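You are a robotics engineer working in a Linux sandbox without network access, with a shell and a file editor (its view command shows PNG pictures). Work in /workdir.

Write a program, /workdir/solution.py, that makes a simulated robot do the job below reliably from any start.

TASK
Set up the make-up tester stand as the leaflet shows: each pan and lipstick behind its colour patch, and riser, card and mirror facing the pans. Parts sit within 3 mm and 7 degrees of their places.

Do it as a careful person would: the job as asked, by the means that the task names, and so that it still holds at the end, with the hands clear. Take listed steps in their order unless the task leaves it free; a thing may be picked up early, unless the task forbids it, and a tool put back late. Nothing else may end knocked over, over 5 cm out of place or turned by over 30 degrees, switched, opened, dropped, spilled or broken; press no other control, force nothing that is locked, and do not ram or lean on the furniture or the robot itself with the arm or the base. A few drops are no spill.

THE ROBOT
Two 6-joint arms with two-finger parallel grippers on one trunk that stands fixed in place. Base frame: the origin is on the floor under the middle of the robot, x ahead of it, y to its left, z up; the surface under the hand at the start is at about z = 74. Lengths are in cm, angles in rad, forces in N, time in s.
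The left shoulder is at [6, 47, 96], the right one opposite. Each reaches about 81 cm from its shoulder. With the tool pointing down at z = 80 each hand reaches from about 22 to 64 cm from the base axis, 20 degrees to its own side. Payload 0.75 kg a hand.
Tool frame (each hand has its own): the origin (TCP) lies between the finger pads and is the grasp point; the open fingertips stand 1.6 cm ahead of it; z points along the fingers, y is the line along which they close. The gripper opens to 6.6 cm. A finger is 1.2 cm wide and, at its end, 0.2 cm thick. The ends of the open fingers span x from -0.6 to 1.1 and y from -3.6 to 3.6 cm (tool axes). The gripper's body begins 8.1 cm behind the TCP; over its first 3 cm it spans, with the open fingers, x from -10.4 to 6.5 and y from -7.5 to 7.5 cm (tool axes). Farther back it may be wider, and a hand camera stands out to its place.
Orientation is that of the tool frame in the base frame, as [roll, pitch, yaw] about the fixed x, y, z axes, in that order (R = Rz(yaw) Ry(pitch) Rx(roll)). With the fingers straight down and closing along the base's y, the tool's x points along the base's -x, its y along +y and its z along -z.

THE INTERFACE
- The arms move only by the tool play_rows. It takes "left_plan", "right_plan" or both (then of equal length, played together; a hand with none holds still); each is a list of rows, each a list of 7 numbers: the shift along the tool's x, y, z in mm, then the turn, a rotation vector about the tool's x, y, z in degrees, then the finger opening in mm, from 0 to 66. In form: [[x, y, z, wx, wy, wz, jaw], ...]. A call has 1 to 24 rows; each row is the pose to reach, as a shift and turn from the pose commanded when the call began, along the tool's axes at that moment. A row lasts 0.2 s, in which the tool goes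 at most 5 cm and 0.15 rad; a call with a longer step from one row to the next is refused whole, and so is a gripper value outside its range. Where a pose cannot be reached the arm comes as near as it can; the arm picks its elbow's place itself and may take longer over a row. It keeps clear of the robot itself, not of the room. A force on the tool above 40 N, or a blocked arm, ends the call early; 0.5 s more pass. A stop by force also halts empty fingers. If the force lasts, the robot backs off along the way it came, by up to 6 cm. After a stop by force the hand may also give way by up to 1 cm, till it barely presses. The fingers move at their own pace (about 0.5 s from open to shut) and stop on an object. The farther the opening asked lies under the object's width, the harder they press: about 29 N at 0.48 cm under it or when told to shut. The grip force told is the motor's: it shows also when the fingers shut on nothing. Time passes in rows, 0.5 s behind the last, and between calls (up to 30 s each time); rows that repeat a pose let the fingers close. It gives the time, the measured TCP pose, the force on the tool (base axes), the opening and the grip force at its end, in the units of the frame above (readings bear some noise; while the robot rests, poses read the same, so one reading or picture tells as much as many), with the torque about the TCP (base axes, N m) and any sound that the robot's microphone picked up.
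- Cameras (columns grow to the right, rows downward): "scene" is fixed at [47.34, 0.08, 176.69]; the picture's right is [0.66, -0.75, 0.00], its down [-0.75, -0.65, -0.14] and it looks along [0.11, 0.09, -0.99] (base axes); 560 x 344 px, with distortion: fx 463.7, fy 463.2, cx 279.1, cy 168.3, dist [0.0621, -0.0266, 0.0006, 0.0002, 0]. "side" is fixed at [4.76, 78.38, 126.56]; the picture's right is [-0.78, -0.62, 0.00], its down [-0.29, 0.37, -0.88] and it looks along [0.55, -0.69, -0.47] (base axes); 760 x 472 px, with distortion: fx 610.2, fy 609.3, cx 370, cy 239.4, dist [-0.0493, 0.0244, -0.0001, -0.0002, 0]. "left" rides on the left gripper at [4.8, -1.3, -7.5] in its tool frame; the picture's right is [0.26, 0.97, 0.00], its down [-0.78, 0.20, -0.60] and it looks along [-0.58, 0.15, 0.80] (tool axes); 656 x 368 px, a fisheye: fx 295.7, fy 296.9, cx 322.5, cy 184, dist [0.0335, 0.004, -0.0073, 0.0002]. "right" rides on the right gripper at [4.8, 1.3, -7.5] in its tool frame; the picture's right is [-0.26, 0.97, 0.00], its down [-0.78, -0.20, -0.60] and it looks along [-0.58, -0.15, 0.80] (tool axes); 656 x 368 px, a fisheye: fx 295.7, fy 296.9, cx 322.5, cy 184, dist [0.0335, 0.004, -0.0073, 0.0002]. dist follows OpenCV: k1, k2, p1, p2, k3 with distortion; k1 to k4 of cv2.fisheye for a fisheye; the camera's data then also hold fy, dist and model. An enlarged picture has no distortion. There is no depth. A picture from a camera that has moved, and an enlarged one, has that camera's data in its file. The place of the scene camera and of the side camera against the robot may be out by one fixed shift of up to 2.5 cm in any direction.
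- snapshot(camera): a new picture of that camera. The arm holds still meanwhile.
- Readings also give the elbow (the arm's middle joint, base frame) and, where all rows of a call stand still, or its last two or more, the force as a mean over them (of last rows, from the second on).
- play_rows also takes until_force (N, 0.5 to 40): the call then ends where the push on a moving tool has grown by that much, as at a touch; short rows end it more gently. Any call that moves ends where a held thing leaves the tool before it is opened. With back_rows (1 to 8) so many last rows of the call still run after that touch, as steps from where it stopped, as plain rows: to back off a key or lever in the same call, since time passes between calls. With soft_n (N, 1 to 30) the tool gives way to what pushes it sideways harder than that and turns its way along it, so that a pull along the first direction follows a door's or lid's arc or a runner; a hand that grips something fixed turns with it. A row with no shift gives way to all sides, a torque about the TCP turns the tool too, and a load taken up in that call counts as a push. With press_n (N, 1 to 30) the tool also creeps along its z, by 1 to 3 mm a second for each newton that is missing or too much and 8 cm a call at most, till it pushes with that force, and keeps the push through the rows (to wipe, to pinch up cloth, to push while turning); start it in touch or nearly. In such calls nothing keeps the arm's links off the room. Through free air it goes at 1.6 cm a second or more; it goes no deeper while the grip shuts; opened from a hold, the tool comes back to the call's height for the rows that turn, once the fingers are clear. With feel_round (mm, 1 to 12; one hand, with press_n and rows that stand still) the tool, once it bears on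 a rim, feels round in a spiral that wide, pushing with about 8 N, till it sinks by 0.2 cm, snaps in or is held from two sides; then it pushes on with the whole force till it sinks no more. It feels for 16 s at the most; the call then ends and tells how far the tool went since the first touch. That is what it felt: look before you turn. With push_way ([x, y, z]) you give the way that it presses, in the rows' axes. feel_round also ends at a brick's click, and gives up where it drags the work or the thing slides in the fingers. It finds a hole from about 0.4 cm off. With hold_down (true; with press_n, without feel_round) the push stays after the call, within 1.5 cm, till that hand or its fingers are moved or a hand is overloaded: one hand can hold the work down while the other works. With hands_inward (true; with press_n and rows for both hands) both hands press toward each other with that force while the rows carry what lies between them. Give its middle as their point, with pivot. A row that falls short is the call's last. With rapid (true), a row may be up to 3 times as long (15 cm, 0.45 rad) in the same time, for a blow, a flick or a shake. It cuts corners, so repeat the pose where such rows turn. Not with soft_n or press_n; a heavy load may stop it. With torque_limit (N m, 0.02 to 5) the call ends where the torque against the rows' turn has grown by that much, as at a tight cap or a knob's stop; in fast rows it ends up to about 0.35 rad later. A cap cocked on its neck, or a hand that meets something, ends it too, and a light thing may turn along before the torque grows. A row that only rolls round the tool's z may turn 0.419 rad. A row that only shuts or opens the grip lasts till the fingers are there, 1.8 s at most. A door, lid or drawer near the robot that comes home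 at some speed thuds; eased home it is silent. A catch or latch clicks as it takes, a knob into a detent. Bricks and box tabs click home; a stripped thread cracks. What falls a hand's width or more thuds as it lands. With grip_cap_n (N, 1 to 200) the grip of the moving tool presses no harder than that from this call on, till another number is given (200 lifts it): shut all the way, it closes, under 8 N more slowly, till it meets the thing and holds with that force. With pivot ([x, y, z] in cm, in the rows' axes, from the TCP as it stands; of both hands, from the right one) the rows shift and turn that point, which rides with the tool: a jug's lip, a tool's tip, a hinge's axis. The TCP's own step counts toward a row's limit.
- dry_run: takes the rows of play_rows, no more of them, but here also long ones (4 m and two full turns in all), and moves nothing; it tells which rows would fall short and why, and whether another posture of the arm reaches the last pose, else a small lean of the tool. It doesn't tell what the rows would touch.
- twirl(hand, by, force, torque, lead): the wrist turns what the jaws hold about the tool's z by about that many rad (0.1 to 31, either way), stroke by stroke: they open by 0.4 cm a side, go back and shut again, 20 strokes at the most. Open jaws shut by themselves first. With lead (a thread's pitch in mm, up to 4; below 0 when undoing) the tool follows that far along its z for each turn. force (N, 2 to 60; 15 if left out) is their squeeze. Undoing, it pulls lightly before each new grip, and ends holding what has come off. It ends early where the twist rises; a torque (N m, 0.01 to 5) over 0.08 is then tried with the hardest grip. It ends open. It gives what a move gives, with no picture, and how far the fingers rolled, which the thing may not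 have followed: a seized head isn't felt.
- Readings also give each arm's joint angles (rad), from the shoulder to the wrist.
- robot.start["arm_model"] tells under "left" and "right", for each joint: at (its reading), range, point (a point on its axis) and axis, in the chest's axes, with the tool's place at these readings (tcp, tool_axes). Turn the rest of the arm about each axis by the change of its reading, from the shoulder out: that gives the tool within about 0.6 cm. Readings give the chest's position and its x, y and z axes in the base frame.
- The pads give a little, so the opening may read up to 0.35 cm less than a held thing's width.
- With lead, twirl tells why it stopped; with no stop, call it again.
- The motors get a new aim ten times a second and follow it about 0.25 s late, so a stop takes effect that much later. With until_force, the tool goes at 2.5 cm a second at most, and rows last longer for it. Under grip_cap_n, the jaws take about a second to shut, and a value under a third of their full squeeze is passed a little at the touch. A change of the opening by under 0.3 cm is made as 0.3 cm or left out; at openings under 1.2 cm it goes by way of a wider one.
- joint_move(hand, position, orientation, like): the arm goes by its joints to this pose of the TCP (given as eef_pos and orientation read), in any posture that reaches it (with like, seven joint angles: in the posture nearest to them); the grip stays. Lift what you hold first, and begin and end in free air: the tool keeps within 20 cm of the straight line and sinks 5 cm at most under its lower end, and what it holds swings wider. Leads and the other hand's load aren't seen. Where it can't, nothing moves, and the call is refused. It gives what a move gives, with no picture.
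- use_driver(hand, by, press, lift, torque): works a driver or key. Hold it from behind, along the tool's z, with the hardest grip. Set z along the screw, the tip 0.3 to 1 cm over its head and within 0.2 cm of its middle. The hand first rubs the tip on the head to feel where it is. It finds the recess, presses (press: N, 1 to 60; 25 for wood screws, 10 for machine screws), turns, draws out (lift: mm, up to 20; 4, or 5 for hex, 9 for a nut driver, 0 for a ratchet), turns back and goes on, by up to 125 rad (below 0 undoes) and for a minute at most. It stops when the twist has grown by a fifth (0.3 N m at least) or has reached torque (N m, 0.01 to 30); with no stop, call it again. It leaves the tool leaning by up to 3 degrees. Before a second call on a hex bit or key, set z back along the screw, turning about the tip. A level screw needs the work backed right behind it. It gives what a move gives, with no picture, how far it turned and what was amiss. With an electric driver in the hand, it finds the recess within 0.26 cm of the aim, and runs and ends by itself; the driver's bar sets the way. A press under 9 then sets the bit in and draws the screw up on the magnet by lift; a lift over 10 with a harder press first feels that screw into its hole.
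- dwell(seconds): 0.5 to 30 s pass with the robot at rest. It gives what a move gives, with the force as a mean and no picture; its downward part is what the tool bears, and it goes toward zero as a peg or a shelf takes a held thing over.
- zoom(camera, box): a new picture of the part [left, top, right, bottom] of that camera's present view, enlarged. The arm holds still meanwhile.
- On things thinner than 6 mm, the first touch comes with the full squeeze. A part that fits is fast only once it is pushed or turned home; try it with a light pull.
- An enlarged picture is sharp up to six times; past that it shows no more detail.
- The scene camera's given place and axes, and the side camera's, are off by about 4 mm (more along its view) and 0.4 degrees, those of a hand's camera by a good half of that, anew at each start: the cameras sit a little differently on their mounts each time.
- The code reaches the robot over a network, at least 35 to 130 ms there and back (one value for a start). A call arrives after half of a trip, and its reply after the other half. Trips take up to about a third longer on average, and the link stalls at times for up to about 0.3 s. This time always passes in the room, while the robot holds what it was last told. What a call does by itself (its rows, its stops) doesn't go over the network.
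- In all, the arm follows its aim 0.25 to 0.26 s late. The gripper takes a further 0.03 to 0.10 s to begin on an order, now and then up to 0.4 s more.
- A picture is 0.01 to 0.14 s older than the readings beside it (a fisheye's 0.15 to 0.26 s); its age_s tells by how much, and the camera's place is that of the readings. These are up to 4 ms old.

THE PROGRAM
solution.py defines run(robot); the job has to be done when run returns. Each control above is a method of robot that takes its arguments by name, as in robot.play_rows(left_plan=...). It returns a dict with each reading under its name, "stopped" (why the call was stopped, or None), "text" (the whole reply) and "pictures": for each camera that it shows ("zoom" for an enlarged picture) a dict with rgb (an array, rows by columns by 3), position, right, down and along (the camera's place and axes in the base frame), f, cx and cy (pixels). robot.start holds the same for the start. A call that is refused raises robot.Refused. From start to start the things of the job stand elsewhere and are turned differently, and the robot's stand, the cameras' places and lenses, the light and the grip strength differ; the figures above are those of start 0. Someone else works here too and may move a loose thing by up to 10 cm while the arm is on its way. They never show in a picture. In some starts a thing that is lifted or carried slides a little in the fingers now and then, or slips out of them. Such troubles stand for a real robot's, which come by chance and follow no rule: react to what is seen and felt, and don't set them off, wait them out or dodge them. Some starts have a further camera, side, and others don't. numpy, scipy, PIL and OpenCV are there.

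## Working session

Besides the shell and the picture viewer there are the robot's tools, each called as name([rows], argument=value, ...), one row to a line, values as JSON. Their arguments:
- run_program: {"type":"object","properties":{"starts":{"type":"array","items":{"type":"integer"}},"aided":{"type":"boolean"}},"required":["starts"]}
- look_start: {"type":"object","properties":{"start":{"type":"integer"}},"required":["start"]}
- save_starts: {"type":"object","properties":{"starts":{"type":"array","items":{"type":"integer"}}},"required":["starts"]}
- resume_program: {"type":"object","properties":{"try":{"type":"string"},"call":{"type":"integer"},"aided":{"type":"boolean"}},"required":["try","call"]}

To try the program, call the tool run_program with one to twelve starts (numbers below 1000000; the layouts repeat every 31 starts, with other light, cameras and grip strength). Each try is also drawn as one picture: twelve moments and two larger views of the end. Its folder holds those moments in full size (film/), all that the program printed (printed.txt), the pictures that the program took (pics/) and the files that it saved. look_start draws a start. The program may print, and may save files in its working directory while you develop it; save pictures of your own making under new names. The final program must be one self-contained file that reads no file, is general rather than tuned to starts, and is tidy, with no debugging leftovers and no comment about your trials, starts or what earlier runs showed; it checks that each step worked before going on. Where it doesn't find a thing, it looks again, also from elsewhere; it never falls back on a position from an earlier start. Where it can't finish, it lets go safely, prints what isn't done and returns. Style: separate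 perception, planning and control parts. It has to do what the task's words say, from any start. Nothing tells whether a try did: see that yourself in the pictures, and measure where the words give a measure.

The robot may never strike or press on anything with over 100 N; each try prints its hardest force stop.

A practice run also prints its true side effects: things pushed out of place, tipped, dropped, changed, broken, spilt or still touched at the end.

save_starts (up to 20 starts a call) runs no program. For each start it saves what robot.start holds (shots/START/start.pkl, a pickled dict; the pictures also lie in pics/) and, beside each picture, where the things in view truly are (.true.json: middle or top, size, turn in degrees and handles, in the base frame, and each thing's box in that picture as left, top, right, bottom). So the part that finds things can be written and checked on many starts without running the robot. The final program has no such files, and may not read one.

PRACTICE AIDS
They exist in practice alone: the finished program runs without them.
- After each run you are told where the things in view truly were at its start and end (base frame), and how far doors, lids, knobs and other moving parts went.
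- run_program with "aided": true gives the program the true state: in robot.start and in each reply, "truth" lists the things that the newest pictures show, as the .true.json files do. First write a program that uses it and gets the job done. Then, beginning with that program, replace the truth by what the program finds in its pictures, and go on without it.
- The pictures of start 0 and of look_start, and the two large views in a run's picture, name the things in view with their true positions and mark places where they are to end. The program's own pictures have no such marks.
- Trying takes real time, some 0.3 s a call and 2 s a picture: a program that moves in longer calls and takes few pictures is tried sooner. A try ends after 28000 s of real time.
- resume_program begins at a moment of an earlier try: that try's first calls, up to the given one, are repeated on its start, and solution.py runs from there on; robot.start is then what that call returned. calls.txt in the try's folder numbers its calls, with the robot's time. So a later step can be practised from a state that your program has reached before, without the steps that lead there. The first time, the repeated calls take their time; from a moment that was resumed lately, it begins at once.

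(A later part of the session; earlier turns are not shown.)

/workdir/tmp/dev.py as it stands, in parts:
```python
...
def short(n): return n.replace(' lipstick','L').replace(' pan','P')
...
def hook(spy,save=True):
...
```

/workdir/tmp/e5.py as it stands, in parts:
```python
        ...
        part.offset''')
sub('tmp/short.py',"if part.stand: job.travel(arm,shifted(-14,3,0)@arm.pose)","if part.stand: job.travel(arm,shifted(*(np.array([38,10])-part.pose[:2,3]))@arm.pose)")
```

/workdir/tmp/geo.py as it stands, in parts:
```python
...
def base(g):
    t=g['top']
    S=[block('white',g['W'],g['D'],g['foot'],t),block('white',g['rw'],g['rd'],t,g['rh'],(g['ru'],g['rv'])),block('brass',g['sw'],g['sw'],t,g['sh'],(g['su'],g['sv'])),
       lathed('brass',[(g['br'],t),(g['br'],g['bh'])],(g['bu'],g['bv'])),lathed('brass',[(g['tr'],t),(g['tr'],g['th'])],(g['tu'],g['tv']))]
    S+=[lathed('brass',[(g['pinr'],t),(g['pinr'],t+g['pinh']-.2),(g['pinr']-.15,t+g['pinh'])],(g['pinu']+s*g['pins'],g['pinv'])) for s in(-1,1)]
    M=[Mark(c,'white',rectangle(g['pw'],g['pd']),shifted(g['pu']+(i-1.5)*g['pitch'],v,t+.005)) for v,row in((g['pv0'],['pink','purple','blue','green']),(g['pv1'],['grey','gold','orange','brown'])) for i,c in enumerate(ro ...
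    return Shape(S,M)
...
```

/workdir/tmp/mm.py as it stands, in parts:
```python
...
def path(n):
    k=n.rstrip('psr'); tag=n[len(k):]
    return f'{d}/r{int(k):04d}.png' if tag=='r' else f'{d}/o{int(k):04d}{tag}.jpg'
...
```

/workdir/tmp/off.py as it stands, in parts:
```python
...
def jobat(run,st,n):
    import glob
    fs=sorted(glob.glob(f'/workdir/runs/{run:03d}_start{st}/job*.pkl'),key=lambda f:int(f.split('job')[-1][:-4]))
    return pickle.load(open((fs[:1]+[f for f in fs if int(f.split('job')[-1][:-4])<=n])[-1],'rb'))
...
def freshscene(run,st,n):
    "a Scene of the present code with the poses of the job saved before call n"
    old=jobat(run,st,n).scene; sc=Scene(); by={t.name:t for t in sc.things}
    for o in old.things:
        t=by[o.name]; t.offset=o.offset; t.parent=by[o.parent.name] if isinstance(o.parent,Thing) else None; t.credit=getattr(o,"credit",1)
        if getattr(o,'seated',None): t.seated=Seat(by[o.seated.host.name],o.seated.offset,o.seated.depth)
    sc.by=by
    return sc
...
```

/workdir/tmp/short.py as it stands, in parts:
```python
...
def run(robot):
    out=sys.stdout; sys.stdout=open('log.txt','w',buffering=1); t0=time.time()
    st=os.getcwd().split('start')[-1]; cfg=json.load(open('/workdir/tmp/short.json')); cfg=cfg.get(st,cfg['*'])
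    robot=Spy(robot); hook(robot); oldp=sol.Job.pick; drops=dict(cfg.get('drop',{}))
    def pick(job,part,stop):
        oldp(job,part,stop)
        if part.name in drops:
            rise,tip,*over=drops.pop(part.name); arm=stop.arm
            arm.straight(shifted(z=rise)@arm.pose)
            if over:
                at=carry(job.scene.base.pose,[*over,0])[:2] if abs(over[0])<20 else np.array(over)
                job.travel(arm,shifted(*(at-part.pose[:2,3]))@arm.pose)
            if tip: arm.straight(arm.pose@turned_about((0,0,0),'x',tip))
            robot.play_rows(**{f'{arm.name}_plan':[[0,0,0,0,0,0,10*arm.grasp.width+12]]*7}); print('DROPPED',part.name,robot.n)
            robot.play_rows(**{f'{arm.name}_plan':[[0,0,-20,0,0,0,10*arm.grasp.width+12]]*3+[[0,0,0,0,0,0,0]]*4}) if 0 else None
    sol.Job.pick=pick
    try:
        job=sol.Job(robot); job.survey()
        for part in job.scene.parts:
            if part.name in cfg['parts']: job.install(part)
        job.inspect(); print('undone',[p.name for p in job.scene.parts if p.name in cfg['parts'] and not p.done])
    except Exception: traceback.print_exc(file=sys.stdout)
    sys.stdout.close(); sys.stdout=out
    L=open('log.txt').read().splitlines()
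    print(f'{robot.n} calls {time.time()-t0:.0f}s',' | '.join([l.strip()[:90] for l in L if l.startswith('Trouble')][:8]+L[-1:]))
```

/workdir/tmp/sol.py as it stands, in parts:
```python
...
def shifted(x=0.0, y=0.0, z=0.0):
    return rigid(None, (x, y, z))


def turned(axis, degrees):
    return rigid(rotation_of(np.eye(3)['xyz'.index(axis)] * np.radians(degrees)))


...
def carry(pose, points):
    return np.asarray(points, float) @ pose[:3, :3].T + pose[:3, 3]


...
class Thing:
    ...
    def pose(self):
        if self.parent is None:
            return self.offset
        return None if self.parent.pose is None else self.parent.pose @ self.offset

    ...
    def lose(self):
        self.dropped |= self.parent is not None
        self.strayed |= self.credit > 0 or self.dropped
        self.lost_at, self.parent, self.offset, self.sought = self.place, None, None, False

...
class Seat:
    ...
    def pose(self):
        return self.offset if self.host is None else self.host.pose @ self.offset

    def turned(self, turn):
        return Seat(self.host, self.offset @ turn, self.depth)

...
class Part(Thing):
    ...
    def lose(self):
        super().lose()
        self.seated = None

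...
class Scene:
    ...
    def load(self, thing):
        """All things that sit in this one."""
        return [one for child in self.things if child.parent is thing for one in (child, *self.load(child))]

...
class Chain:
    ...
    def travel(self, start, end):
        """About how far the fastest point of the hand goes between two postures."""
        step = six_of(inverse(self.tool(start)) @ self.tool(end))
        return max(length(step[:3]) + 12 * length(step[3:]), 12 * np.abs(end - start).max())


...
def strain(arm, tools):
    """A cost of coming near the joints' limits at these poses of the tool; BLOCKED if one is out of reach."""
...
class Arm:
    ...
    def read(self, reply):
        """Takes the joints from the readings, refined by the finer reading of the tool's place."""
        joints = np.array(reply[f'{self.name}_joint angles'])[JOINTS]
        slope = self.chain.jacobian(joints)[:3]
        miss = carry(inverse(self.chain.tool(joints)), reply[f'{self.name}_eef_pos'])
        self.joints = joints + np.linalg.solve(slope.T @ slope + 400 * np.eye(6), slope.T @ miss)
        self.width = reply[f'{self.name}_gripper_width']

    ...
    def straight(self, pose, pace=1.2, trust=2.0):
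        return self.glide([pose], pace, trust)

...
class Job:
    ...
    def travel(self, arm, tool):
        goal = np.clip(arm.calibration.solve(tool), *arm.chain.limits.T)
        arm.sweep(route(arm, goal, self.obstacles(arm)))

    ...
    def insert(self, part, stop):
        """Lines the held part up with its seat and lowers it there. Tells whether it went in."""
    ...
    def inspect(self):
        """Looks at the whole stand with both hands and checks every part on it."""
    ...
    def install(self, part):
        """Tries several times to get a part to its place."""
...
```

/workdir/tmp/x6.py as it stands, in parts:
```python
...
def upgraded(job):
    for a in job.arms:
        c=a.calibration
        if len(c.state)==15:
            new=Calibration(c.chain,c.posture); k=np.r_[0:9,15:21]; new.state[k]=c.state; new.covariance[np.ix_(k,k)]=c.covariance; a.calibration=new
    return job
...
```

View /workdir/runs/031_start103/film.png

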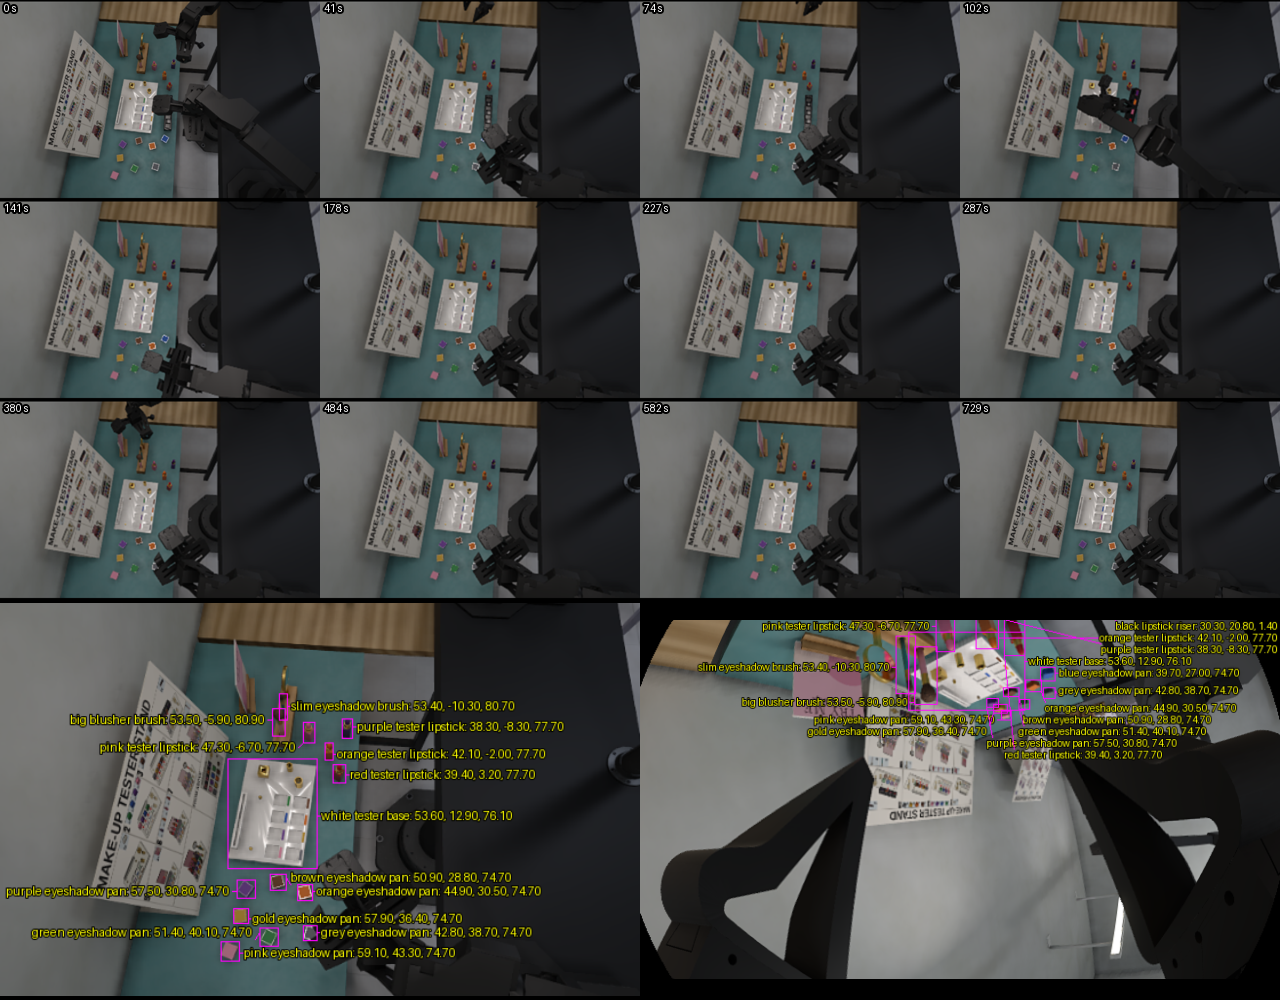

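```bash
cd /workdir && python3 - <<'EOF'
s=open('tmp/short.py').read()
a=s.index("            rise,tip,*over"); b=s.index("    sol.Job.pick=pick")
s=s[:a]+"""            height,tip,*over=drops.pop(part.name); arm=stop.arm
            arm.straight(shifted(z=6)@arm.pose)
            if over:
                at=carry(job.scene.base.pose,[*over,0])[:2] if abs(over[0])<20 else np.array(over)
                job.travel(arm,shifted(*(at-part.pose[:2,3]))@arm.pose)
            if tip:
                goals=[arm.pose@turned('x',t) for t in (tip,-tip)]
                job.travel(arm,min(goals,key=lambda g:strain(arm,[g])))
            arm.straight(shifted(z=TABLE_Z+height-carry(part.pose,part.shape.points)[:,2].min())@arm.pose)
            robot.play_rows(**{f'{arm.name}_plan':[[0,0,0,0,0,0,10*arm.grasp.width+20]]*7}); print('DROPPED',part.name,robot.n)
            arm.jaw=arm.grasp.width+2; arm.straight(arm.pose@shifted(z=-6)); arm.jaw=0
"""+s[b:]
open('tmp/short.py','w').write(s)
EOF
cat > tmp/short.json <<'EOF'
{"*":{"parts":["riser"],"drop":{"riser":[1.0,62]}},
 "103":{"parts":["riser"],"drop":{"riser":[4,30,-3,-3]}}}
EOF
cp tmp/short.py solution.py
```

```text
(no output)
```

run_program(starts=[82,103])

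```text
start 82: the program ran to its end; ended at 212 s after 85 calls; force stops 0; side effects: none; picture: runs/032_start82/film.png
truly, at the start (base frame, cm): white tester base middle [55.7, 20.4, 76.1], turned -90.0 degrees; black lipstick riser middle [41.2, 25.1, 75.4], turned -110.0 degrees; blue eyeshadow pan middle [44.7, 36.7, 74.7], turned -82.0 degrees; grey eyeshadow pan middle [43.0, 43.1, 74.7], turned 35.0 degrees; brown eyeshadow pan middle [49.4, 36.2, 74.7], turned -76.0 degrees; pink eyeshadow pan middle [48.9, 42.7, 74.7], turned -167.0 degrees; orange eyeshadow pan middle [54.6, 38.5, 74.7], turned -88.0 degrees; green eyeshadow pan middle [54.6, 46.3, 74.7], turned -77.0 degrees; gold eyeshadow pan middle [62.3, 36.6, 74.7], turned -99.0 degrees; purple eyeshadow pan middle [60.0, 46.7, 74.7], turned -108.0 degrees; orange tester lipstick middle [39.7, 8.1, 77.7], turned -117.0 degrees; purple tester lipstick middle [52.1, -2.5, 77.7], turned -101.0 degrees; red tester lipstick middle [38.7, 2.9, 77.7], turned -86.0 degrees; pink tester lipstick middle [48.4, -3.0, 77.7], turned -86.0 degrees; big blusher brush middle [58.7, 3.3, 80.9], turned -98.0 degrees; slim eyeshadow brush middle [58.1, -1.2, 80.7], turned -98.0 degrees
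truly, at the end (base frame, cm): white tester base middle [55.7, 20.4, 76.1], turned -90.0 degrees; black lipstick riser middle [59.2, 23.9, 77.0], turned -90.0 degrees; blue eyeshadow pan middle [44.7, 36.7, 74.7], turned -82.0 degrees; grey eyeshadow pan middle [43.0, 43.1, 74.7], turned 35.0 degrees; brown eyeshadow pan middle [49.4, 36.2, 74.7], turned -76.0 degrees; pink eyeshadow pan middle [48.9, 42.7, 74.7], turned -167.0 degrees; orange eyeshadow pan middle [54.6, 38.5, 74.7], turned -88.0 degrees; green eyeshadow pan middle [54.6, 46.3, 74.7], turned -77.0 degrees; gold eyeshadow pan middle [62.3, 36.6, 74.7], turned -99.0 degrees; purple eyeshadow pan middle [60.0, 46.7, 74.7], turned -108.0 degrees; orange tester lipstick middle [39.7, 8.1, 77.7], turned -117.0 degrees; purple tester lipstick middle [52.1, -2.5, 77.7], turned -101.0 degrees; red tester lipstick middle [38.7, 2.9, 77.7], turned -86.0 degrees; pink tester lipstick middle [48.4, -3.0, 77.7], turned -86.0 degrees; big blusher brush middle [58.7, 3.3, 80.9], turned -98.0 degrees; slim eyeshadow brush middle [58.1, -1.2, 80.7], turned -98.0 degrees
85 calls 235s Trouble: the riser slipped out of the fingers. | undone []

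start 103: the program ran to its end; ended at 199 s after 88 calls; force stops 0; side effects: none; picture: runs/032_start103/film.png
truly, at the start (base frame, cm): white tester base middle [53.6, 12.9, 76.1], turned -93.0 degrees; black lipstick riser middle [39.1, 15.4, 75.4], turned -88.0 degrees; blue eyeshadow pan middle [39.7, 27.0, 74.7], turned -115.0 degrees; grey eyeshadow pan middle [42.8, 38.7, 74.7], turned -101.0 degrees; brown eyeshadow pan middle [50.9, 28.8, 74.7], turned -70.0 degrees; pink eyeshadow pan middle [59.1, 43.3, 74.7], turned -107.0 degrees; orange eyeshadow pan middle [44.9, 30.5, 74.7], turned -73.0 degrees; green eyeshadow pan middle [51.4, 40.1, 74.7], turned -110.0 degrees; gold eyeshadow pan middle [57.9, 36.4, 74.7], turned -78.0 degrees; purple eyeshadow pan middle [57.5, 30.8, 74.7], turned -119.0 degrees; orange tester lipstick middle [42.1, -2.0, 77.7], turned -84.0 degrees; purple tester lipstick middle [38.3, -8.3, 77.7], turned -94.0 degrees; red tester lipstick middle [39.4, 3.2, 77.7], turned 59.0 degrees; pink tester lipstick middle [47.3, -6.7, 77.7], turned -115.0 degrees; big blusher brush middle [53.5, -5.9, 80.9], turned -91.0 degrees; slim eyeshadow brush middle [53.4, -10.3, 80.7], turned -91.0 degrees
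truly, at the end (base frame, cm): white tester base middle [53.6, 12.9, 76.1], turned -93.0 degrees; black lipstick riser middle [57.2, 16.2, 77.0], turned -93.0 degrees; blue eyeshadow pan middle [39.7, 27.0, 74.7], turned -115.0 degrees; grey eyeshadow pan middle [42.8, 38.7, 74.7], turned -101.0 degrees; brown eyeshadow pan middle [50.9, 28.8, 74.7], turned -70.0 degrees; pink eyeshadow pan middle [59.1, 43.3, 74.7], turned -107.0 degrees; orange eyeshadow pan middle [44.9, 30.5, 74.7], turned -73.0 degrees; green eyeshadow pan middle [51.4, 40.1, 74.7], turned -110.0 degrees; gold eyeshadow pan middle [57.9, 36.4, 74.7], turned -78.0 degrees; purple eyeshadow pan middle [57.5, 30.8, 74.7], turned -119.0 degrees; orange tester lipstick middle [42.1, -2.0, 77.7], turned -84.0 degrees; purple tester lipstick middle [38.3, -8.3, 77.7], turned -94.0 degrees; red tester lipstick middle [39.4, 3.2, 77.7], turned 59.0 degrees; pink tester lipstick middle [47.3, -6.7, 77.7], turned -115.0 degrees; big blusher brush middle [53.5, -5.9, 80.9], turned -91.0 degrees; slim eyeshadow brush middle [53.4, -10.3, 80.7], turned -91.0 degrees
88 calls 233s Trouble: the riser slipped out of the fingers. | undone []
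```

```bash
cd /workdir && for s in 82 103; do sed -n '/DROPPED/,$p' runs/032_start$s/log.txt | cut -c1-160 | grep -v "^  look" ; echo; done
```

```text
DROPPED riser 31
Trouble: the riser slipped out of the fingers.
  found 38 riser(43.3,26.0,-101) 9.0s
riser cost 1.16 [('left', 10, 0.0, 3.4), ('left', 10, 0.0, 3.4)] 2
  part [49, 50] 0.75/0.96/373 [-0.08 -0.04 -0.39] [-0.7  0.4  0.3]
  part [54, 55] 0.74/0.96/372 [-0.18 -0.01 -0.1 ] [-0.1  0.3  0.3]
   miss [-0.12  0.03  1.14] [0.5 0.2 0.1]
   sunk [0.   0.   0.25] [0.11 0.12 0.76]
   sunk [-0.13 -0.17  0.25] [0.16 0.05 0.7 ]
   sunk [-0.32 -0.37  0.25] [-0.13 -0.19  0.69]
   sunk [-0.03 -0.31  0.25] [ 0.1  -0.09  0.72]
   sunk [ 0.04 -0.12  0.25] [0.19 0.04 0.72]
   sunk [-0.19  0.04  0.25] [0.14 0.25 0.76]
   sunk [-0.45 -0.15  0.25] [-0.3  -0.03  0.54]
  part [64, 65] 0.60/0.96/367 [ 0.14 -0.    0.25] [-0.5  0.4  0.4]
  part [69, 70] 0.70/0.97/370 [-0.   -0.04 -0.15] [-0.8 -0.2  0.3]
   miss [-0.04 -0.13  0.98] [-0.6  0.1  0.1]
   sunk [0.   0.   0.25] [-0.06 -0.02  0.61]
   sunk [ 0.04 -0.03  0.25] [-0.11  0.05  0.52]
   sunk [ 0.07 -0.26  0.25] [-0.15 -0.09  0.51]
   sunk [-0.09 -0.05 -0.15] [-0.18 -0.   -0.04]
  part [77, 78] 0.74/0.95/432 [-0. -0.  0.] [-0.  0.  0.]
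   left riser [-0.03 -0.08  0.01] [-1.  -0.  -0.2] 0.74 0.95 / 0.74 0.95
  part [81, 84] 0.92/0.95/562 [0. 0. 0.] [ 0. -0.  0.]
   left riser [-0.02  0.02  0.03] [ 0.2 -0.1 -0.2] 0.92 0.95 / 0.92 0.95
undone []

DROPPED riser 36
Trouble: the riser slipped out of the fingers.
  found 43 riser(52.3,16.9,-78) 8.1s
riser cost 0.88 [('left', 15, 0.0, 3.4), ('left', 15, 0.0, 3.4)] 2
  part [52, 53] 0.67/0.95/351 [-0.13 -0.08  0.1 ] [-0.4  0.   0.1]
  part [57, 58] 0.66/0.95/349 [-0.04 -0.07 -0.01] [-0.3 -0.   0.1]
   miss [0.04 0.16 1.5 ] [0.3 0.1 0. ]
  part [63, 64] 0.64/0.96/351 [-0.19 -0.05 -0.11] [0.  0.6 0.1]
   miss [-0.14  0.02  0.98] [ 0.2  0.5 -0. ]
   sunk [0.   0.   0.25] [-0.16  0.08  0.55]
   sunk [ 0.14 -0.13  0.25] [-0.22  0.06  0.4 ]
   sunk [-0.13  0.04 -0.15] [-0.1   0.23  0.59]
  part [69, 70] 0.64/0.95/352 [ 0.18 -0.06  0.11] [-0.2 -0.5  0.2]
  part [74, 75] 0.70/0.96/347 [-0.01 -0.07 -0.01] [-0.3  0.3  0.1]
   miss [ 0.02 -0.03  1.14] [-0.2  0.4  0.1]
   sunk [0.   0.   0.25] [-0.09 -0.05  0.11]
   sunk [-0.05 -0.03 -0.15] [-0.09 -0.06 -0.02]
  part [80, 81] 0.76/0.94/419 [ 0. -0.  0.] [-0.  0.  0.]
   left riser [-0.03 -0.07  0.01] [-0.6  0.  -0. ] 0.76 0.94 / 0.76 0.94
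  part [84, 87] 0.84/0.95/563 [ 0. -0.  0.] [ 0. -0.  0.]
   left riser [ 0.   -0.01  0.01] [-0.  -0.1 -0.1] 0.84 0.95 / 0.84 0.95
undone []
```

View /workdir/runs/032_start82/film.png

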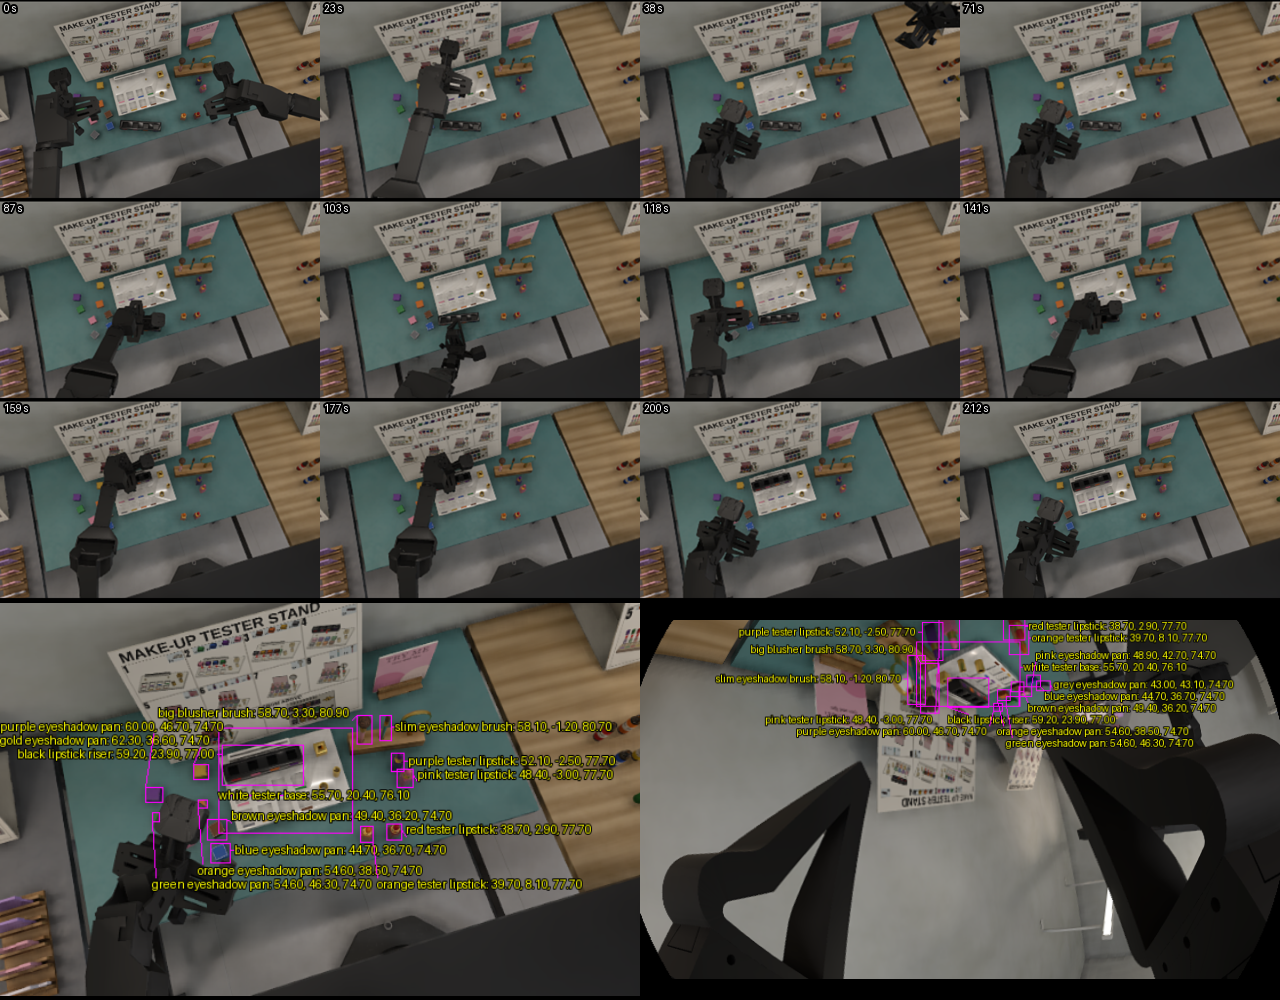

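```bash
cd /workdir && sed -n '/== riser/,$p' runs/028_start82/log.txt | head -14 | cut -c1-160; sed -n 218,226p runs/028_start82/calls.txt | cut -c1-150; python3 - <<'EOF'
import sys; sys.path.insert(0,'/workdir/tmp')
from off import *
for m in load('runs/028_start82/moves.pkl'):
    if 205<m['n']<226: print(m['n'],m['arm'],m['width'],m['load'])
EOF
```

```text
== riser call 210
riser cost 0.58 [('left', 10, 0.0, 3.4), ('left', 10, 0.0, 3.4)] (2, 0)
  look 212 l 0.09cm 0.2d base:0.9/0.8/335 2.2s
  look 214 l 0.08cm 0.1d base:0.9/0.6/164 0.5s
  STOPPED 218 stopped in row 7 (left hand): the held thing left the tool; the commanded pose is now the measured one | 'st position: [-0.01, -0.0, 95.99]\nchest
Trouble: the riser slipped out of the fingers.
  look 222 l 0.07cm 0.4d base:0.7/0.9/776 1.3s
  found 222 riser(40.1,26.4,69) 1.2s
riser cost 0.55 [('left', 10, 0.0, 3.4), ('left', 10, 0.0, 3.4)] (2, 0)
  look 224 l 0.05cm 0.1d base:0.9/0.7/220 0.3s
  found 224  1.6s
Trouble: the riser is not where it was.
  look 227 l 0.14cm 0.3d base:0.6/0.9/735 1.2s
  found 227 riser(40.4,26.2,69) 0.9s
218 447.1 s play_rows
219 449.0 s play_rows
220 451.4 s play_rows
221 456.0 s play_rows
222 456.1 s zoom
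223 463.9 s play_rows
224 464.0 s zoom
225 470.9 s play_rows
226 471.9 s play_rows
206 left 2.58 grey pan
208 left 3.38 None
211 left 6.38 None
213 left 5.4 None
215 left 5.4 None
217 left 3.36 riser
220 left 5.38 None
221 left 5.38 None
223 left 6.36 None
225 left 6.36 None
```

```bash
cd /workdir && cat > tmp/res.py <<'EOF'
import sys; sys.path.insert(0,'/workdir/tmp')
from off import *
from x6 import upgraded
import traceback,json
def run(robot):
    out=sys.stdout; sys.stdout=open('log.txt','w',buffering=1); t0=time.time()
    cfg=json.load(open('/workdir/tmp/res.json')); R,S,N=cfg['run'],cfg['start'],cfg['call']
    job=upgraded(jobat(R,S,N)); old=job.scene; job.scene=sc=freshscene(R,S,N)
    sc.trodden={sc.by[t.name]:v for t,v in old.trodden.items()}
    for o in old.things: sc.by[o.name].front_evidence=o.front_evidence
    spy=job.robot; spy.r=robot; spy.Refused=robot.Refused; spy.n=N; hook(spy)
    M=load(f'/workdir/runs/{R:03d}_start{S}/moves.pkl')
    for a in job.arms:
        m=[m for m in M if m['arm']==a.name and m['n']<=N][-1]; a.aim,a.joints,a.ways,a.width,a.jaw=m['aim'],m['end'],m['ways'],m['width'],m['width']
    for name in cfg['lost']: sc.by[name].dropped=True; sc.by[name].lose()
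    try:
        for part in sc.parts:
            if part.name in cfg['parts']: job.install(part)
        job.inspect(); print('undone',[p.name for p in sc.parts if p.name in cfg['parts'] and not p.done])
    except Exception: traceback.print_exc(file=sys.stdout)
    sys.stdout.close(); sys.stdout=out
    L=open('log.txt').read().splitlines()
    print(f'{spy.n} calls {time.time()-t0:.0f}s',' | '.join([l.strip()[:90] for l in L if l.startswith('Trouble')][:8]+L[-1:]))
EOF
echo '{"run":28,"start":82,"call":221,"lost":["riser"],"parts":["riser"]}' > tmp/res.json; cp tmp/res.py solution.py
```

```text
(no output)
```

resume_program(try="028_start82", call=221)

```text
start 82: the program ran to its end; ended at 595 s after 60 calls; force stops 0; side effects: none; picture: runs/033_start82/film.png
truly, at the start (base frame, cm): white tester base middle [55.7, 20.4, 76.1], turned -90.0 degrees; black lipstick riser middle [41.2, 25.1, 75.4], turned -110.0 degrees; blue eyeshadow pan middle [44.7, 36.7, 74.7], turned -82.0 degrees; grey eyeshadow pan middle [43.0, 43.1, 74.7], turned 35.0 degrees; brown eyeshadow pan middle [49.4, 36.2, 74.7], turned -76.0 degrees; pink eyeshadow pan middle [48.9, 42.7, 74.7], turned -167.0 degrees; orange eyeshadow pan middle [54.6, 38.5, 74.7], turned -88.0 degrees; green eyeshadow pan middle [54.6, 46.3, 74.7], turned -77.0 degrees; gold eyeshadow pan middle [62.3, 36.6, 74.7], turned -99.0 degrees; purple eyeshadow pan middle [60.0, 46.7, 74.7], turned -108.0 degrees; orange tester lipstick middle [39.7, 8.1, 77.7], turned -117.0 degrees; purple tester lipstick middle [52.1, -2.5, 77.7], turned -101.0 degrees; red tester lipstick middle [38.7, 2.9, 77.7], turned -86.0 degrees; pink tester lipstick middle [48.4, -3.0, 77.7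], turned -86.0 degrees; big blusher brush middle [58.7, 3.3, 80.9], turned -98.0 degrees; slim eyeshadow brush middle [58.1, -1.2, 80.7], turned -98.0 degrees
truly, at the end (base frame, cm): white tester base middle [55.7, 20.4, 76.1], turned -90.0 degrees; black lipstick riser middle [59.1, 23.9, 77.0], turned -90.0 degrees; blue eyeshadow pan middle [54.6, 21.9, 75.8], turned 1.0 degrees; grey eyeshadow pan middle [50.1, 29.8, 75.8], turned 90.0 degrees; brown eyeshadow pan middle [50.1, 17.8, 75.8], turned -180.0 degrees; pink eyeshadow pan middle [54.5, 29.9, 75.8], turned 1.0 degrees; orange eyeshadow pan middle [50.0, 21.8, 75.8], turned -89.0 degrees; green eyeshadow pan middle [54.6, 17.9, 75.8], turned -90.0 degrees; gold eyeshadow pan middle [50.1, 25.9, 75.8], turned -179.0 degrees; purple eyeshadow pan middle [54.6, 25.8, 75.8], turned 90.0 degrees; orange tester lipstick middle [39.7, 8.1, 77.7], turned -117.0 degrees; purple tester lipstick middle [52.1, -2.5, 77.7], turned -101.0 degrees; red tester lipstick middle [38.7, 2.9, 77.7], turned -86.0 degrees; pink tester lipstick middle [48.4, -3.0, 77.7], turned -86.0 degrees; big blusher brush middle [58.7, 3.3, 80.9], turned -98.0 degrees; slim eyeshadow brush middle [58.1, -1.2, 80.7], turned -98.0 degrees
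281 calls 167s undone []
```

```bash
cd /workdir && cut -c1-160 runs/033_start82/log.txt | head -40
```

```text
== riser call 221
  look 224 l 0.17cm 0.3d base:0.5/0.9/734 1.2s
  found 224 riser(41.5,25.7,-111) 4.5s
riser cost 0.64 [('left', 90, 0.0, 2.78), ('left', 90, 0.0, 2.78)] 2
  look 226 l 0.04cm 0.3d base:0.9/0.9/314 1.0s
  look 229 l 0.03cm 0.1d base:1.0/0.5/187 0.6s
  look 235 l 0.20cm 0.2d base:0.6/0.9/180 0.3s
  part [235] 0.87/0.97/127 [-0.    0.02  0.01] [ 0.2  0.  -0.1]
   sunk [ 0.   -0.07 -0.1 ] [ 0.09  0.01 -0.06]
  look 244 l 0.07cm 0.2d base:0.6/0.9/744 1.0s
  found 244 riser(41.2,26.3,91) 4.0s
riser cost 0.55 [('left', 10, 0.0, 3.4), ('left', 10, 0.0, 3.4)] 2
  look 247 l 0.09cm 0.2d base:1.0/0.7/226 0.3s
  look 249 l 0.03cm 0.2d base:1.0/0.0/114 0.2s
  look 255 l 0.13cm 0.7d base:0.9/0.7/152 0.6s
  look 256 r 0.16cm 0.2d base:0.9/0.7/400 0.6s
  part [255, 256] 0.74/0.95/363 [-0.28  0.01 -0.07] [0.2 0.5 0.1]
  look 260 l 0.01cm 0.1d base:0.7/0.7/153 0.6s
  look 261 r 0.07cm 0.1d base:0.9/0.8/444 0.7s
  part [260, 261] 0.70/0.96/358 [0.06 0.01 0.06] [ 0.2 -0.1  0.1]
   miss [0.15 0.02 1.31] [-0.1  0.1 -0. ]
   sunk [0.   0.   0.25] [-0.01  0.05  0.74]
   sunk [-0.01 -0.1   0.25] [-0.02  0.06  0.72]
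   sunk [-0.06 -0.34  0.25] [-0.09 -0.03  0.67]
   sunk [ 0.18 -0.43  0.25] [ 0.16 -0.1   0.73]
   sunk [ 0.19 -0.2   0.25] [ 0.26 -0.06  0.74]
   sunk [-0.11  0.06  0.25] [0.07 0.18 0.75]
   sunk [-0.38 -0.11  0.25] [-0.34  0.07  0.44]
   sunk [-0.21  0.04 -0.15] [-0.28  0.07  0.02]
  look 272 l 0.08cm 0.2d base:0.8/0.8/447 slim brush:0.6/0.2/44 0.8s
  look 273 r 0.03cm 0.0d base:0.9/0.9/457 leaflet:0.3/0.7/34 0.8s
  part [272, 273] 0.76/0.96/432 [-0. -0.  0.] [-0.  0.  0.]
   left riser [-0.05 -0.09 -0.  ] [-1.2 -0.1  0.1] 0.76 0.96 / 0.76 0.96
  look 276 l 0.17cm 0.3d base:1.0/0.9/595 0.9s
  look 280 r 0.13cm 0.4d base:0.9/0.9/633 0.7s
  part [276, 280] 0.95/0.85/212 [-0.01 -0.    0.01] [0.2 0.2 0. ]
   left green pan [-0.01 -0.05  0.09] [-0.9  2.   0.1] 0.95 0.85 / 0.95 0.86
  part [276, 280] 0.88/0.90/188 [ 0.   -0.01  0.01] [-0.3  0.1  0. ]
   left blue pan [ 0.01 -0.    0.06] [-2.2  0.1  1.3] 0.88 0.90 / 0.88 0.90
  part [276, 280] 0.89/0.93/205 [-0.02  0.02 -0.01] [0.2 0.1 0.1]
```

View /workdir/runs/033_start82/film.png

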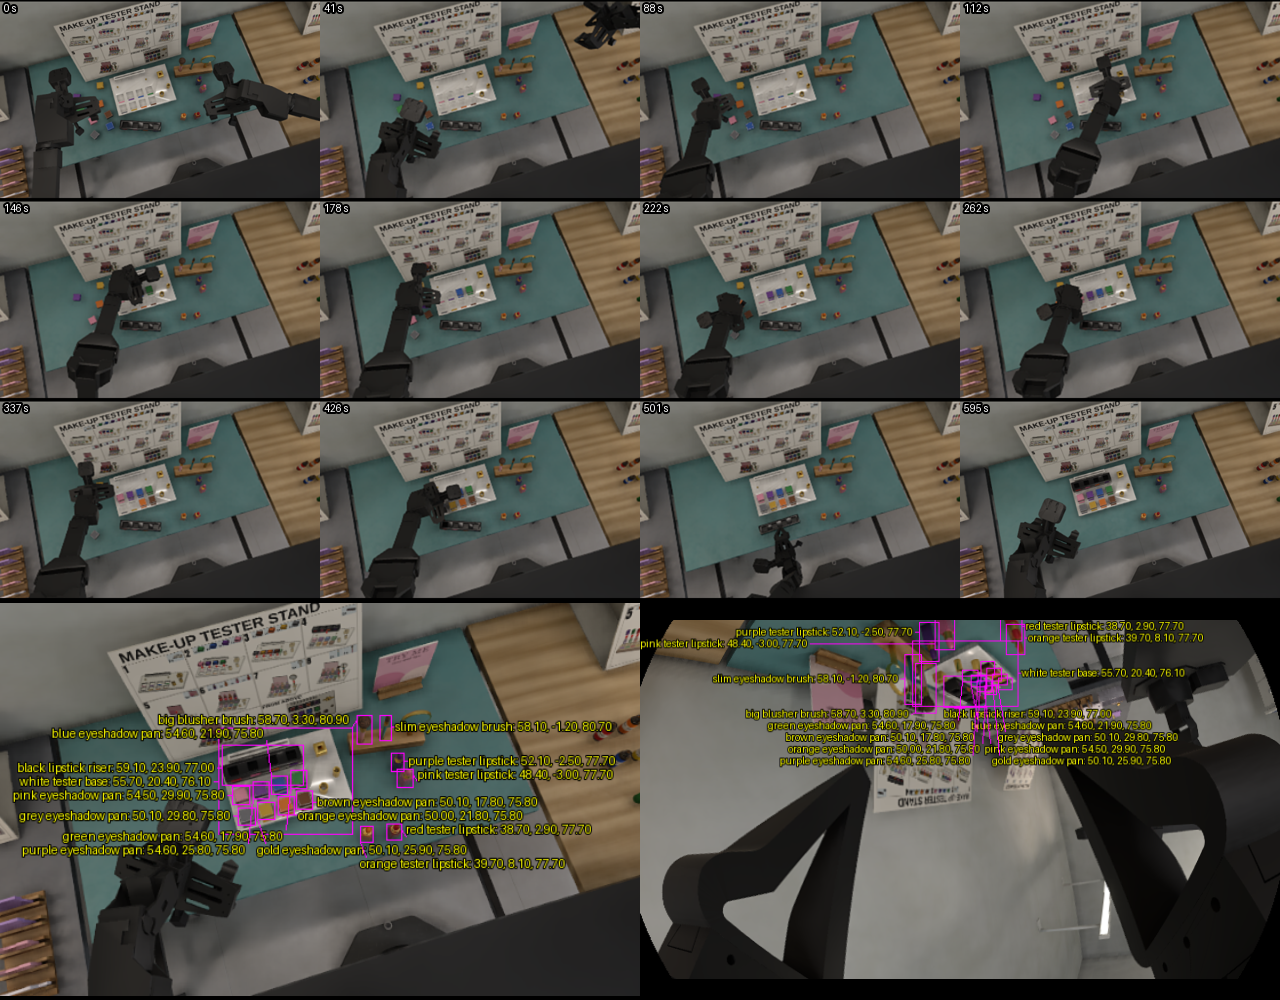

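```bash
cd /workdir && cat > tmp/short.json <<'EOF'
{"*":{"parts":["green pan","blue pan"],"drop":{"green pan":[5,10,-6,0],"blue pan":[5,15]}},
 "110":{"parts":["riser","purple lipstick","orange lipstick"],"drop":{"purple lipstick":[5,10,-3,-4],"orange lipstick":[4,15]}},
 "111":{"parts":["big brush","slim brush"],"drop":{"big brush":[6,0,2,-3],"slim brush":[6,0,44,2]}},
 "112":{"parts":["mirror"],"drop":{"mirror":[6,0,44,0]}}}
EOF
cp tmp/short.py solution.py
```

```text
(no output)
```

run_program(starts=[108,110,111,112])

```text
start 108: the program ran to its end; ended at 252 s after 113 calls; force stops 0; side effects: none; picture: runs/034_start108/film.png
truly, at the start (base frame, cm): white tester base middle [55.7, 13.5, 76.1], turned -83.0 degrees; black lipstick riser middle [38.7, 15.3, 75.4], turned -91.0 degrees; blue eyeshadow pan middle [41.0, 27.9, 74.7], turned -75.0 degrees; grey eyeshadow pan middle [43.5, 40.3, 74.7], turned -94.0 degrees; brown eyeshadow pan middle [43.9, 33.1, 74.7], turned -77.0 degrees; pink eyeshadow pan middle [48.7, 40.4, 74.7], turned 84.0 degrees; orange eyeshadow pan middle [53.9, 30.8, 74.7], turned 119.0 degrees; green eyeshadow pan middle [55.7, 36.1, 74.7], turned 22.0 degrees; gold eyeshadow pan middle [59.0, 31.5, 74.7], turned -92.0 degrees; purple eyeshadow pan middle [63.5, 34.4, 74.7], turned -87.0 degrees; orange tester lipstick middle [39.3, -1.9, 77.7], turned -82.0 degrees; purple tester lipstick middle [43.0, -13.5, 77.7], turned -104.0 degrees; red tester lipstick middle [43.1, 2.4, 77.7], turned -119.0 degrees; pink tester lipstick middle [44.0, -8.6, 77.7], turned -119.0 degrees; big blusher brush middle [53.7, -5.2, 80.9], turned -73.0 degrees; slim eyeshadow brush middle [55.0, -9.5, 80.7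], turned -73.0 degrees
truly, at the end (base frame, cm): white tester base middle [55.7, 13.5, 76.1], turned -83.0 degrees; black lipstick riser middle [38.7, 15.3, 75.4], turned -91.0 degrees; blue eyeshadow pan middle [54.5, 14.9, 75.8], turned 6.0 degrees; grey eyeshadow pan middle [43.5, 40.3, 74.7], turned -94.0 degrees; brown eyeshadow pan middle [43.9, 33.1, 74.7], turned -77.0 degrees; pink eyeshadow pan middle [48.7, 40.4, 74.7], turned 84.0 degrees; orange eyeshadow pan middle [53.9, 30.8, 74.7], turned 119.0 degrees; green eyeshadow pan middle [54.9, 10.9, 75.8], turned 6.0 degrees; gold eyeshadow pan middle [59.0, 31.5, 74.7], turned -92.0 degrees; purple eyeshadow pan middle [63.5, 34.4, 74.7], turned -87.0 degrees; orange tester lipstick middle [39.3, -1.9, 77.7], turned -82.0 degrees; purple tester lipstick middle [43.0, -13.5, 77.7], turned -104.0 degrees; red tester lipstick middle [43.1, 2.4, 77.7], turned -119.0 degrees; pink tester lipstick middle [44.0, -8.6, 77.7], turned -119.0 degrees; big blusher brush middle [53.7, -5.2, 80.9], turned -73.0 degrees; slim eyeshadow brush middle [55.0, -9.5, 80.7], turned -73.0 degrees
113 calls 256s Trouble: the green pan slipped out of the fingers. | Trouble: the blue pan slipped out of the fingers. | undone []

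start 110: the program ran to its end; ended at 366 s after 167 calls; force stops 0; side effects: none; picture: runs/034_start110/film.png
truly, at the start (base frame, cm): white tester base middle [55.9, 14.1, 76.1], turned -91.0 degrees; black lipstick riser middle [41.2, 13.7, 75.4], turned -96.0 degrees; blue eyeshadow pan middle [39.9, 30.2, 74.7], turned -109.0 degrees; grey eyeshadow pan middle [54.9, 44.9, 74.7], turned -103.0 degrees; brown eyeshadow pan middle [48.0, 30.9, 74.7], turned -99.0 degrees; pink eyeshadow pan middle [48.4, 37.9, 74.7], turned -66.0 degrees; orange eyeshadow pan middle [54.9, 30.4, 74.7], turned -104.0 degrees; green eyeshadow pan middle [42.4, 35.7, 74.7], turned -109.0 degrees; gold eyeshadow pan middle [62.8, 29.7, 74.7], turned -100.0 degrees; purple eyeshadow pan middle [60.1, 38.6, 74.7], turned 71.0 degrees; orange tester lipstick middle [40.6, -6.5, 77.7], turned -77.0 degrees; purple tester lipstick middle [56.4, -3.1, 77.7], turned 26.0 degrees; red tester lipstick middle [44.6, -0.3, 77.7], turned -108.0 degrees; pink tester lipstick middle [61.7, -8.9, 77.7], turned -69.0 degrees; big blusher brush middle [54.7, -8.8, 80.9], turned -91.0 degrees; slim eyeshadow brush middle [54.7, -13.3, 80.7], turned -91.0 degrees
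truly, at the end (base frame, cm): white tester base middle [55.9, 14.1, 76.1], turned -91.0 degrees; black lipstick riser middle [59.4, 17.5, 77.0], turned -91.0 degrees; blue eyeshadow pan middle [39.9, 30.2, 74.7], turned -109.0 degrees; grey eyeshadow pan middle [54.9, 44.9, 74.7], turned -103.0 degrees; brown eyeshadow pan middle [48.0, 30.9, 74.7], turned -99.0 degrees; pink eyeshadow pan middle [48.4, 37.9, 74.7], turned -66.0 degrees; orange eyeshadow pan middle [54.9, 30.4, 74.7], turned -104.0 degrees; green eyeshadow pan middle [42.4, 35.7, 74.7], turned -109.0 degrees; gold eyeshadow pan middle [62.8, 29.7, 74.7], turned -100.0 degrees; purple eyeshadow pan middle [60.1, 38.6, 74.7], turned 71.0 degrees; orange tester lipstick middle [59.4, 15.5, 80.6], turned -1.0 degrees; purple tester lipstick middle [44.1, 14.0, 74.9], turned -62.0 degrees; red tester lipstick middle [44.6, -0.3, 77.7], turned -108.0 degrees; pink tester lipstick middle [61.7, -8.9, 77.7], turned -69.0 degrees; big blusher brush middle [54.7, -8.8, 80.9], turned -91.0 degrees; slim eyeshadow brush middle [54.7, -13.3, 80.7], turned -91.0 degrees
167 calls 383s Trouble: the purple lipstick slipped out of the fingers. | Trouble: no way was found for the purple lipstick. | Trouble: no way was found for the purple lipstick. | Trouble: no way was found for the purple lipstick. | Trouble: no way was found for the purple lipstick. | Trouble: no way was found for the purple lipstick. | Trouble: no way was found for the purple lipstick. | Trouble: no way was found for the purple lipstick. | undone ['purple lipstick']

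start 111: the program ran to its end; ended at 343 s after 151 calls; force stops 0; side effects: none; picture: runs/034_start111/film.png
truly, at the start (base frame, cm): white tester base middle [51.2, 11.9, 76.1], turned -86.0 degrees; black lipstick riser middle [37.7, 20.6, 75.4], turned -84.0 degrees; blue eyeshadow pan middle [37.6, 32.3, 74.7], turned -90.0 degrees; grey eyeshadow pan middle [44.4, 45.6, 74.7], turned -154.0 degrees; brown eyeshadow pan middle [43.3, 28.4, 74.7], turned 173.0 degrees; pink eyeshadow pan middle [44.1, 33.6, 74.7], turned 73.0 degrees; orange eyeshadow pan middle [49.3, 31.7, 74.7], turned -105.0 degrees; green eyeshadow pan middle [37.9, 38.3, 74.7], turned -51.0 degrees; gold eyeshadow pan middle [56.4, 32.2, 74.7], turned -113.0 degrees; purple eyeshadow pan middle [48.6, 39.7, 74.7], turned -97.0 degrees; orange tester lipstick middle [37.0, -1.5, 77.7], turned -101.0 degrees; purple tester lipstick middle [42.4, -16.9, 77.7], turned -107.0 degrees; red tester lipstick middle [34.5, 4.8, 77.7], turned -83.0 degrees; pink tester lipstick middle [39.2, -6.4, 77.7], turned -70.0 degrees; big blusher brush middle [49.4, -5.3, 80.9], turned -77.0 degrees; slim eyeshadow brush middle [50.4, -9.6, 80.7], turned -77.0 degrees
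truly, at the end (base frame, cm): white tester base middle [51.2, 11.9, 76.1], turned -86.0 degrees; black lipstick riser middle [37.7, 20.6, 75.4], turned -84.0 degrees; blue eyeshadow pan middle [37.6, 32.3, 74.7], turned -90.0 degrees; grey eyeshadow pan middle [44.4, 45.6, 74.7], turned -154.0 degrees; brown eyeshadow pan middle [43.3, 28.4, 74.7], turned 173.0 degrees; pink eyeshadow pan middle [44.1, 33.6, 74.7], turned 73.0 degrees; orange eyeshadow pan middle [49.3, 31.7, 74.7], turned -105.0 degrees; green eyeshadow pan middle [37.9, 38.3, 74.7], turned -51.0 degrees; gold eyeshadow pan middle [56.4, 32.2, 74.7], turned -113.0 degrees; purple eyeshadow pan middle [48.6, 39.7, 74.7], turned -97.0 degrees; orange tester lipstick middle [36.5, -1.0, 77.7], turned -98.0 degrees; purple tester lipstick middle [42.4, -16.9, 77.7], turned -107.0 degrees; red tester lipstick middle [34.5, 4.8, 77.7], turned -83.0 degrees; pink tester lipstick middle [39.2, -6.4, 77.7], turned -70.0 degrees; big blusher brush middle [46.9, 4.7, 82.1], turned -176.0 degrees; slim eyeshadow brush middle [49.8, 1.4, 81.9], turned -86.0 degrees
151 calls 350s Trouble: the big brush slipped out of the fingers. | Trouble: the slim brush slipped out of the fingers. | undone []

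start 112: the program ran to its end; ended at 331 s after 88 calls; force stops 0; side effects: none; picture: runs/034_start112/film.png
truly, at the start (base frame, cm): white tester base middle [56.2, 15.4, 76.1], turned -91.0 degrees; black lipstick riser middle [40.6, 19.4, 75.4], turned -86.0 degrees; blue eyeshadow pan middle [44.1, 33.0, 74.7], turned 154.0 degrees; grey eyeshadow pan middle [44.0, 41.1, 74.7], turned -122.0 degrees; brown eyeshadow pan middle [50.2, 33.2, 74.7], turned 25.0 degrees; pink eyeshadow pan middle [53.7, 42.9, 74.7], turned -171.0 degrees; orange eyeshadow pan middle [57.5, 31.4, 74.7], turned -100.0 degrees; green eyeshadow pan middle [52.3, 38.0, 74.7], turned -86.0 degrees; gold eyeshadow pan middle [62.2, 32.4, 74.7], turned -97.0 degrees; purple eyeshadow pan middle [62.1, 40.8, 74.7], turned -100.0 degrees; orange tester lipstick middle [52.3, -5.4, 77.7], turned -62.0 degrees; purple tester lipstick middle [43.1, -5.2, 77.7], turned -122.0 degrees; red tester lipstick middle [45.6, -0.8, 77.7], turned -102.0 degrees; pink tester lipstick middle [49.2, -11.9, 77.7], turned 99.0 degrees; big blusher brush middle [58.9, -5.1, 80.9], turned -96.0 degrees; slim eyeshadow brush middle [58.4, -9.6, 80.7], turned -96.0 degrees
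truly, at the end (base frame, cm): white tester base middle [56.2, 15.4, 76.1], turned -91.0 degrees; black lipstick riser middle [40.6, 19.4, 75.4], turned -86.0 degrees; blue eyeshadow pan middle [44.1, 33.0, 74.7], turned 154.0 degrees; grey eyeshadow pan middle [44.0, 41.1, 74.7], turned -122.0 degrees; brown eyeshadow pan middle [50.2, 33.2, 74.7], turned 25.0 degrees; pink eyeshadow pan middle [53.7, 42.9, 74.7], turned -171.0 degrees; orange eyeshadow pan middle [57.5, 31.4, 74.7], turned -100.0 degrees; green eyeshadow pan middle [52.3, 38.0, 74.7], turned -86.0 degrees; gold eyeshadow pan middle [62.2, 32.4, 74.7], turned -97.0 degrees; purple eyeshadow pan middle [62.1, 40.8, 74.7], turned -100.0 degrees; orange tester lipstick middle [52.3, -5.4, 77.7], turned -62.0 degrees; purple tester lipstick middle [43.1, -5.2, 77.7], turned -122.0 degrees; red tester lipstick middle [45.6, -0.8, 77.7], turned -102.0 degrees; pink tester lipstick middle [49.2, -11.9, 77.7], turned 99.0 degrees; big blusher brush middle [58.8, -5.1, 80.9], turned -96.0 degrees; slim eyeshadow brush middle [58.3, -9.6, 80.7], turned -96.0 degrees
88 calls 354s Trouble: the mirror slipped out of the fingers. | Trouble: the mirror or its place was not found. | Trouble: the mirror or its place was not found. | Trouble: the mirror or its place was not found. | Trouble: the mirror or its place was not found. | Trouble: the mirror or its place was not found. | Trouble: the mirror or its place was not found. | Trouble: the mirror or its place was not found. | undone ['mirror']
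```

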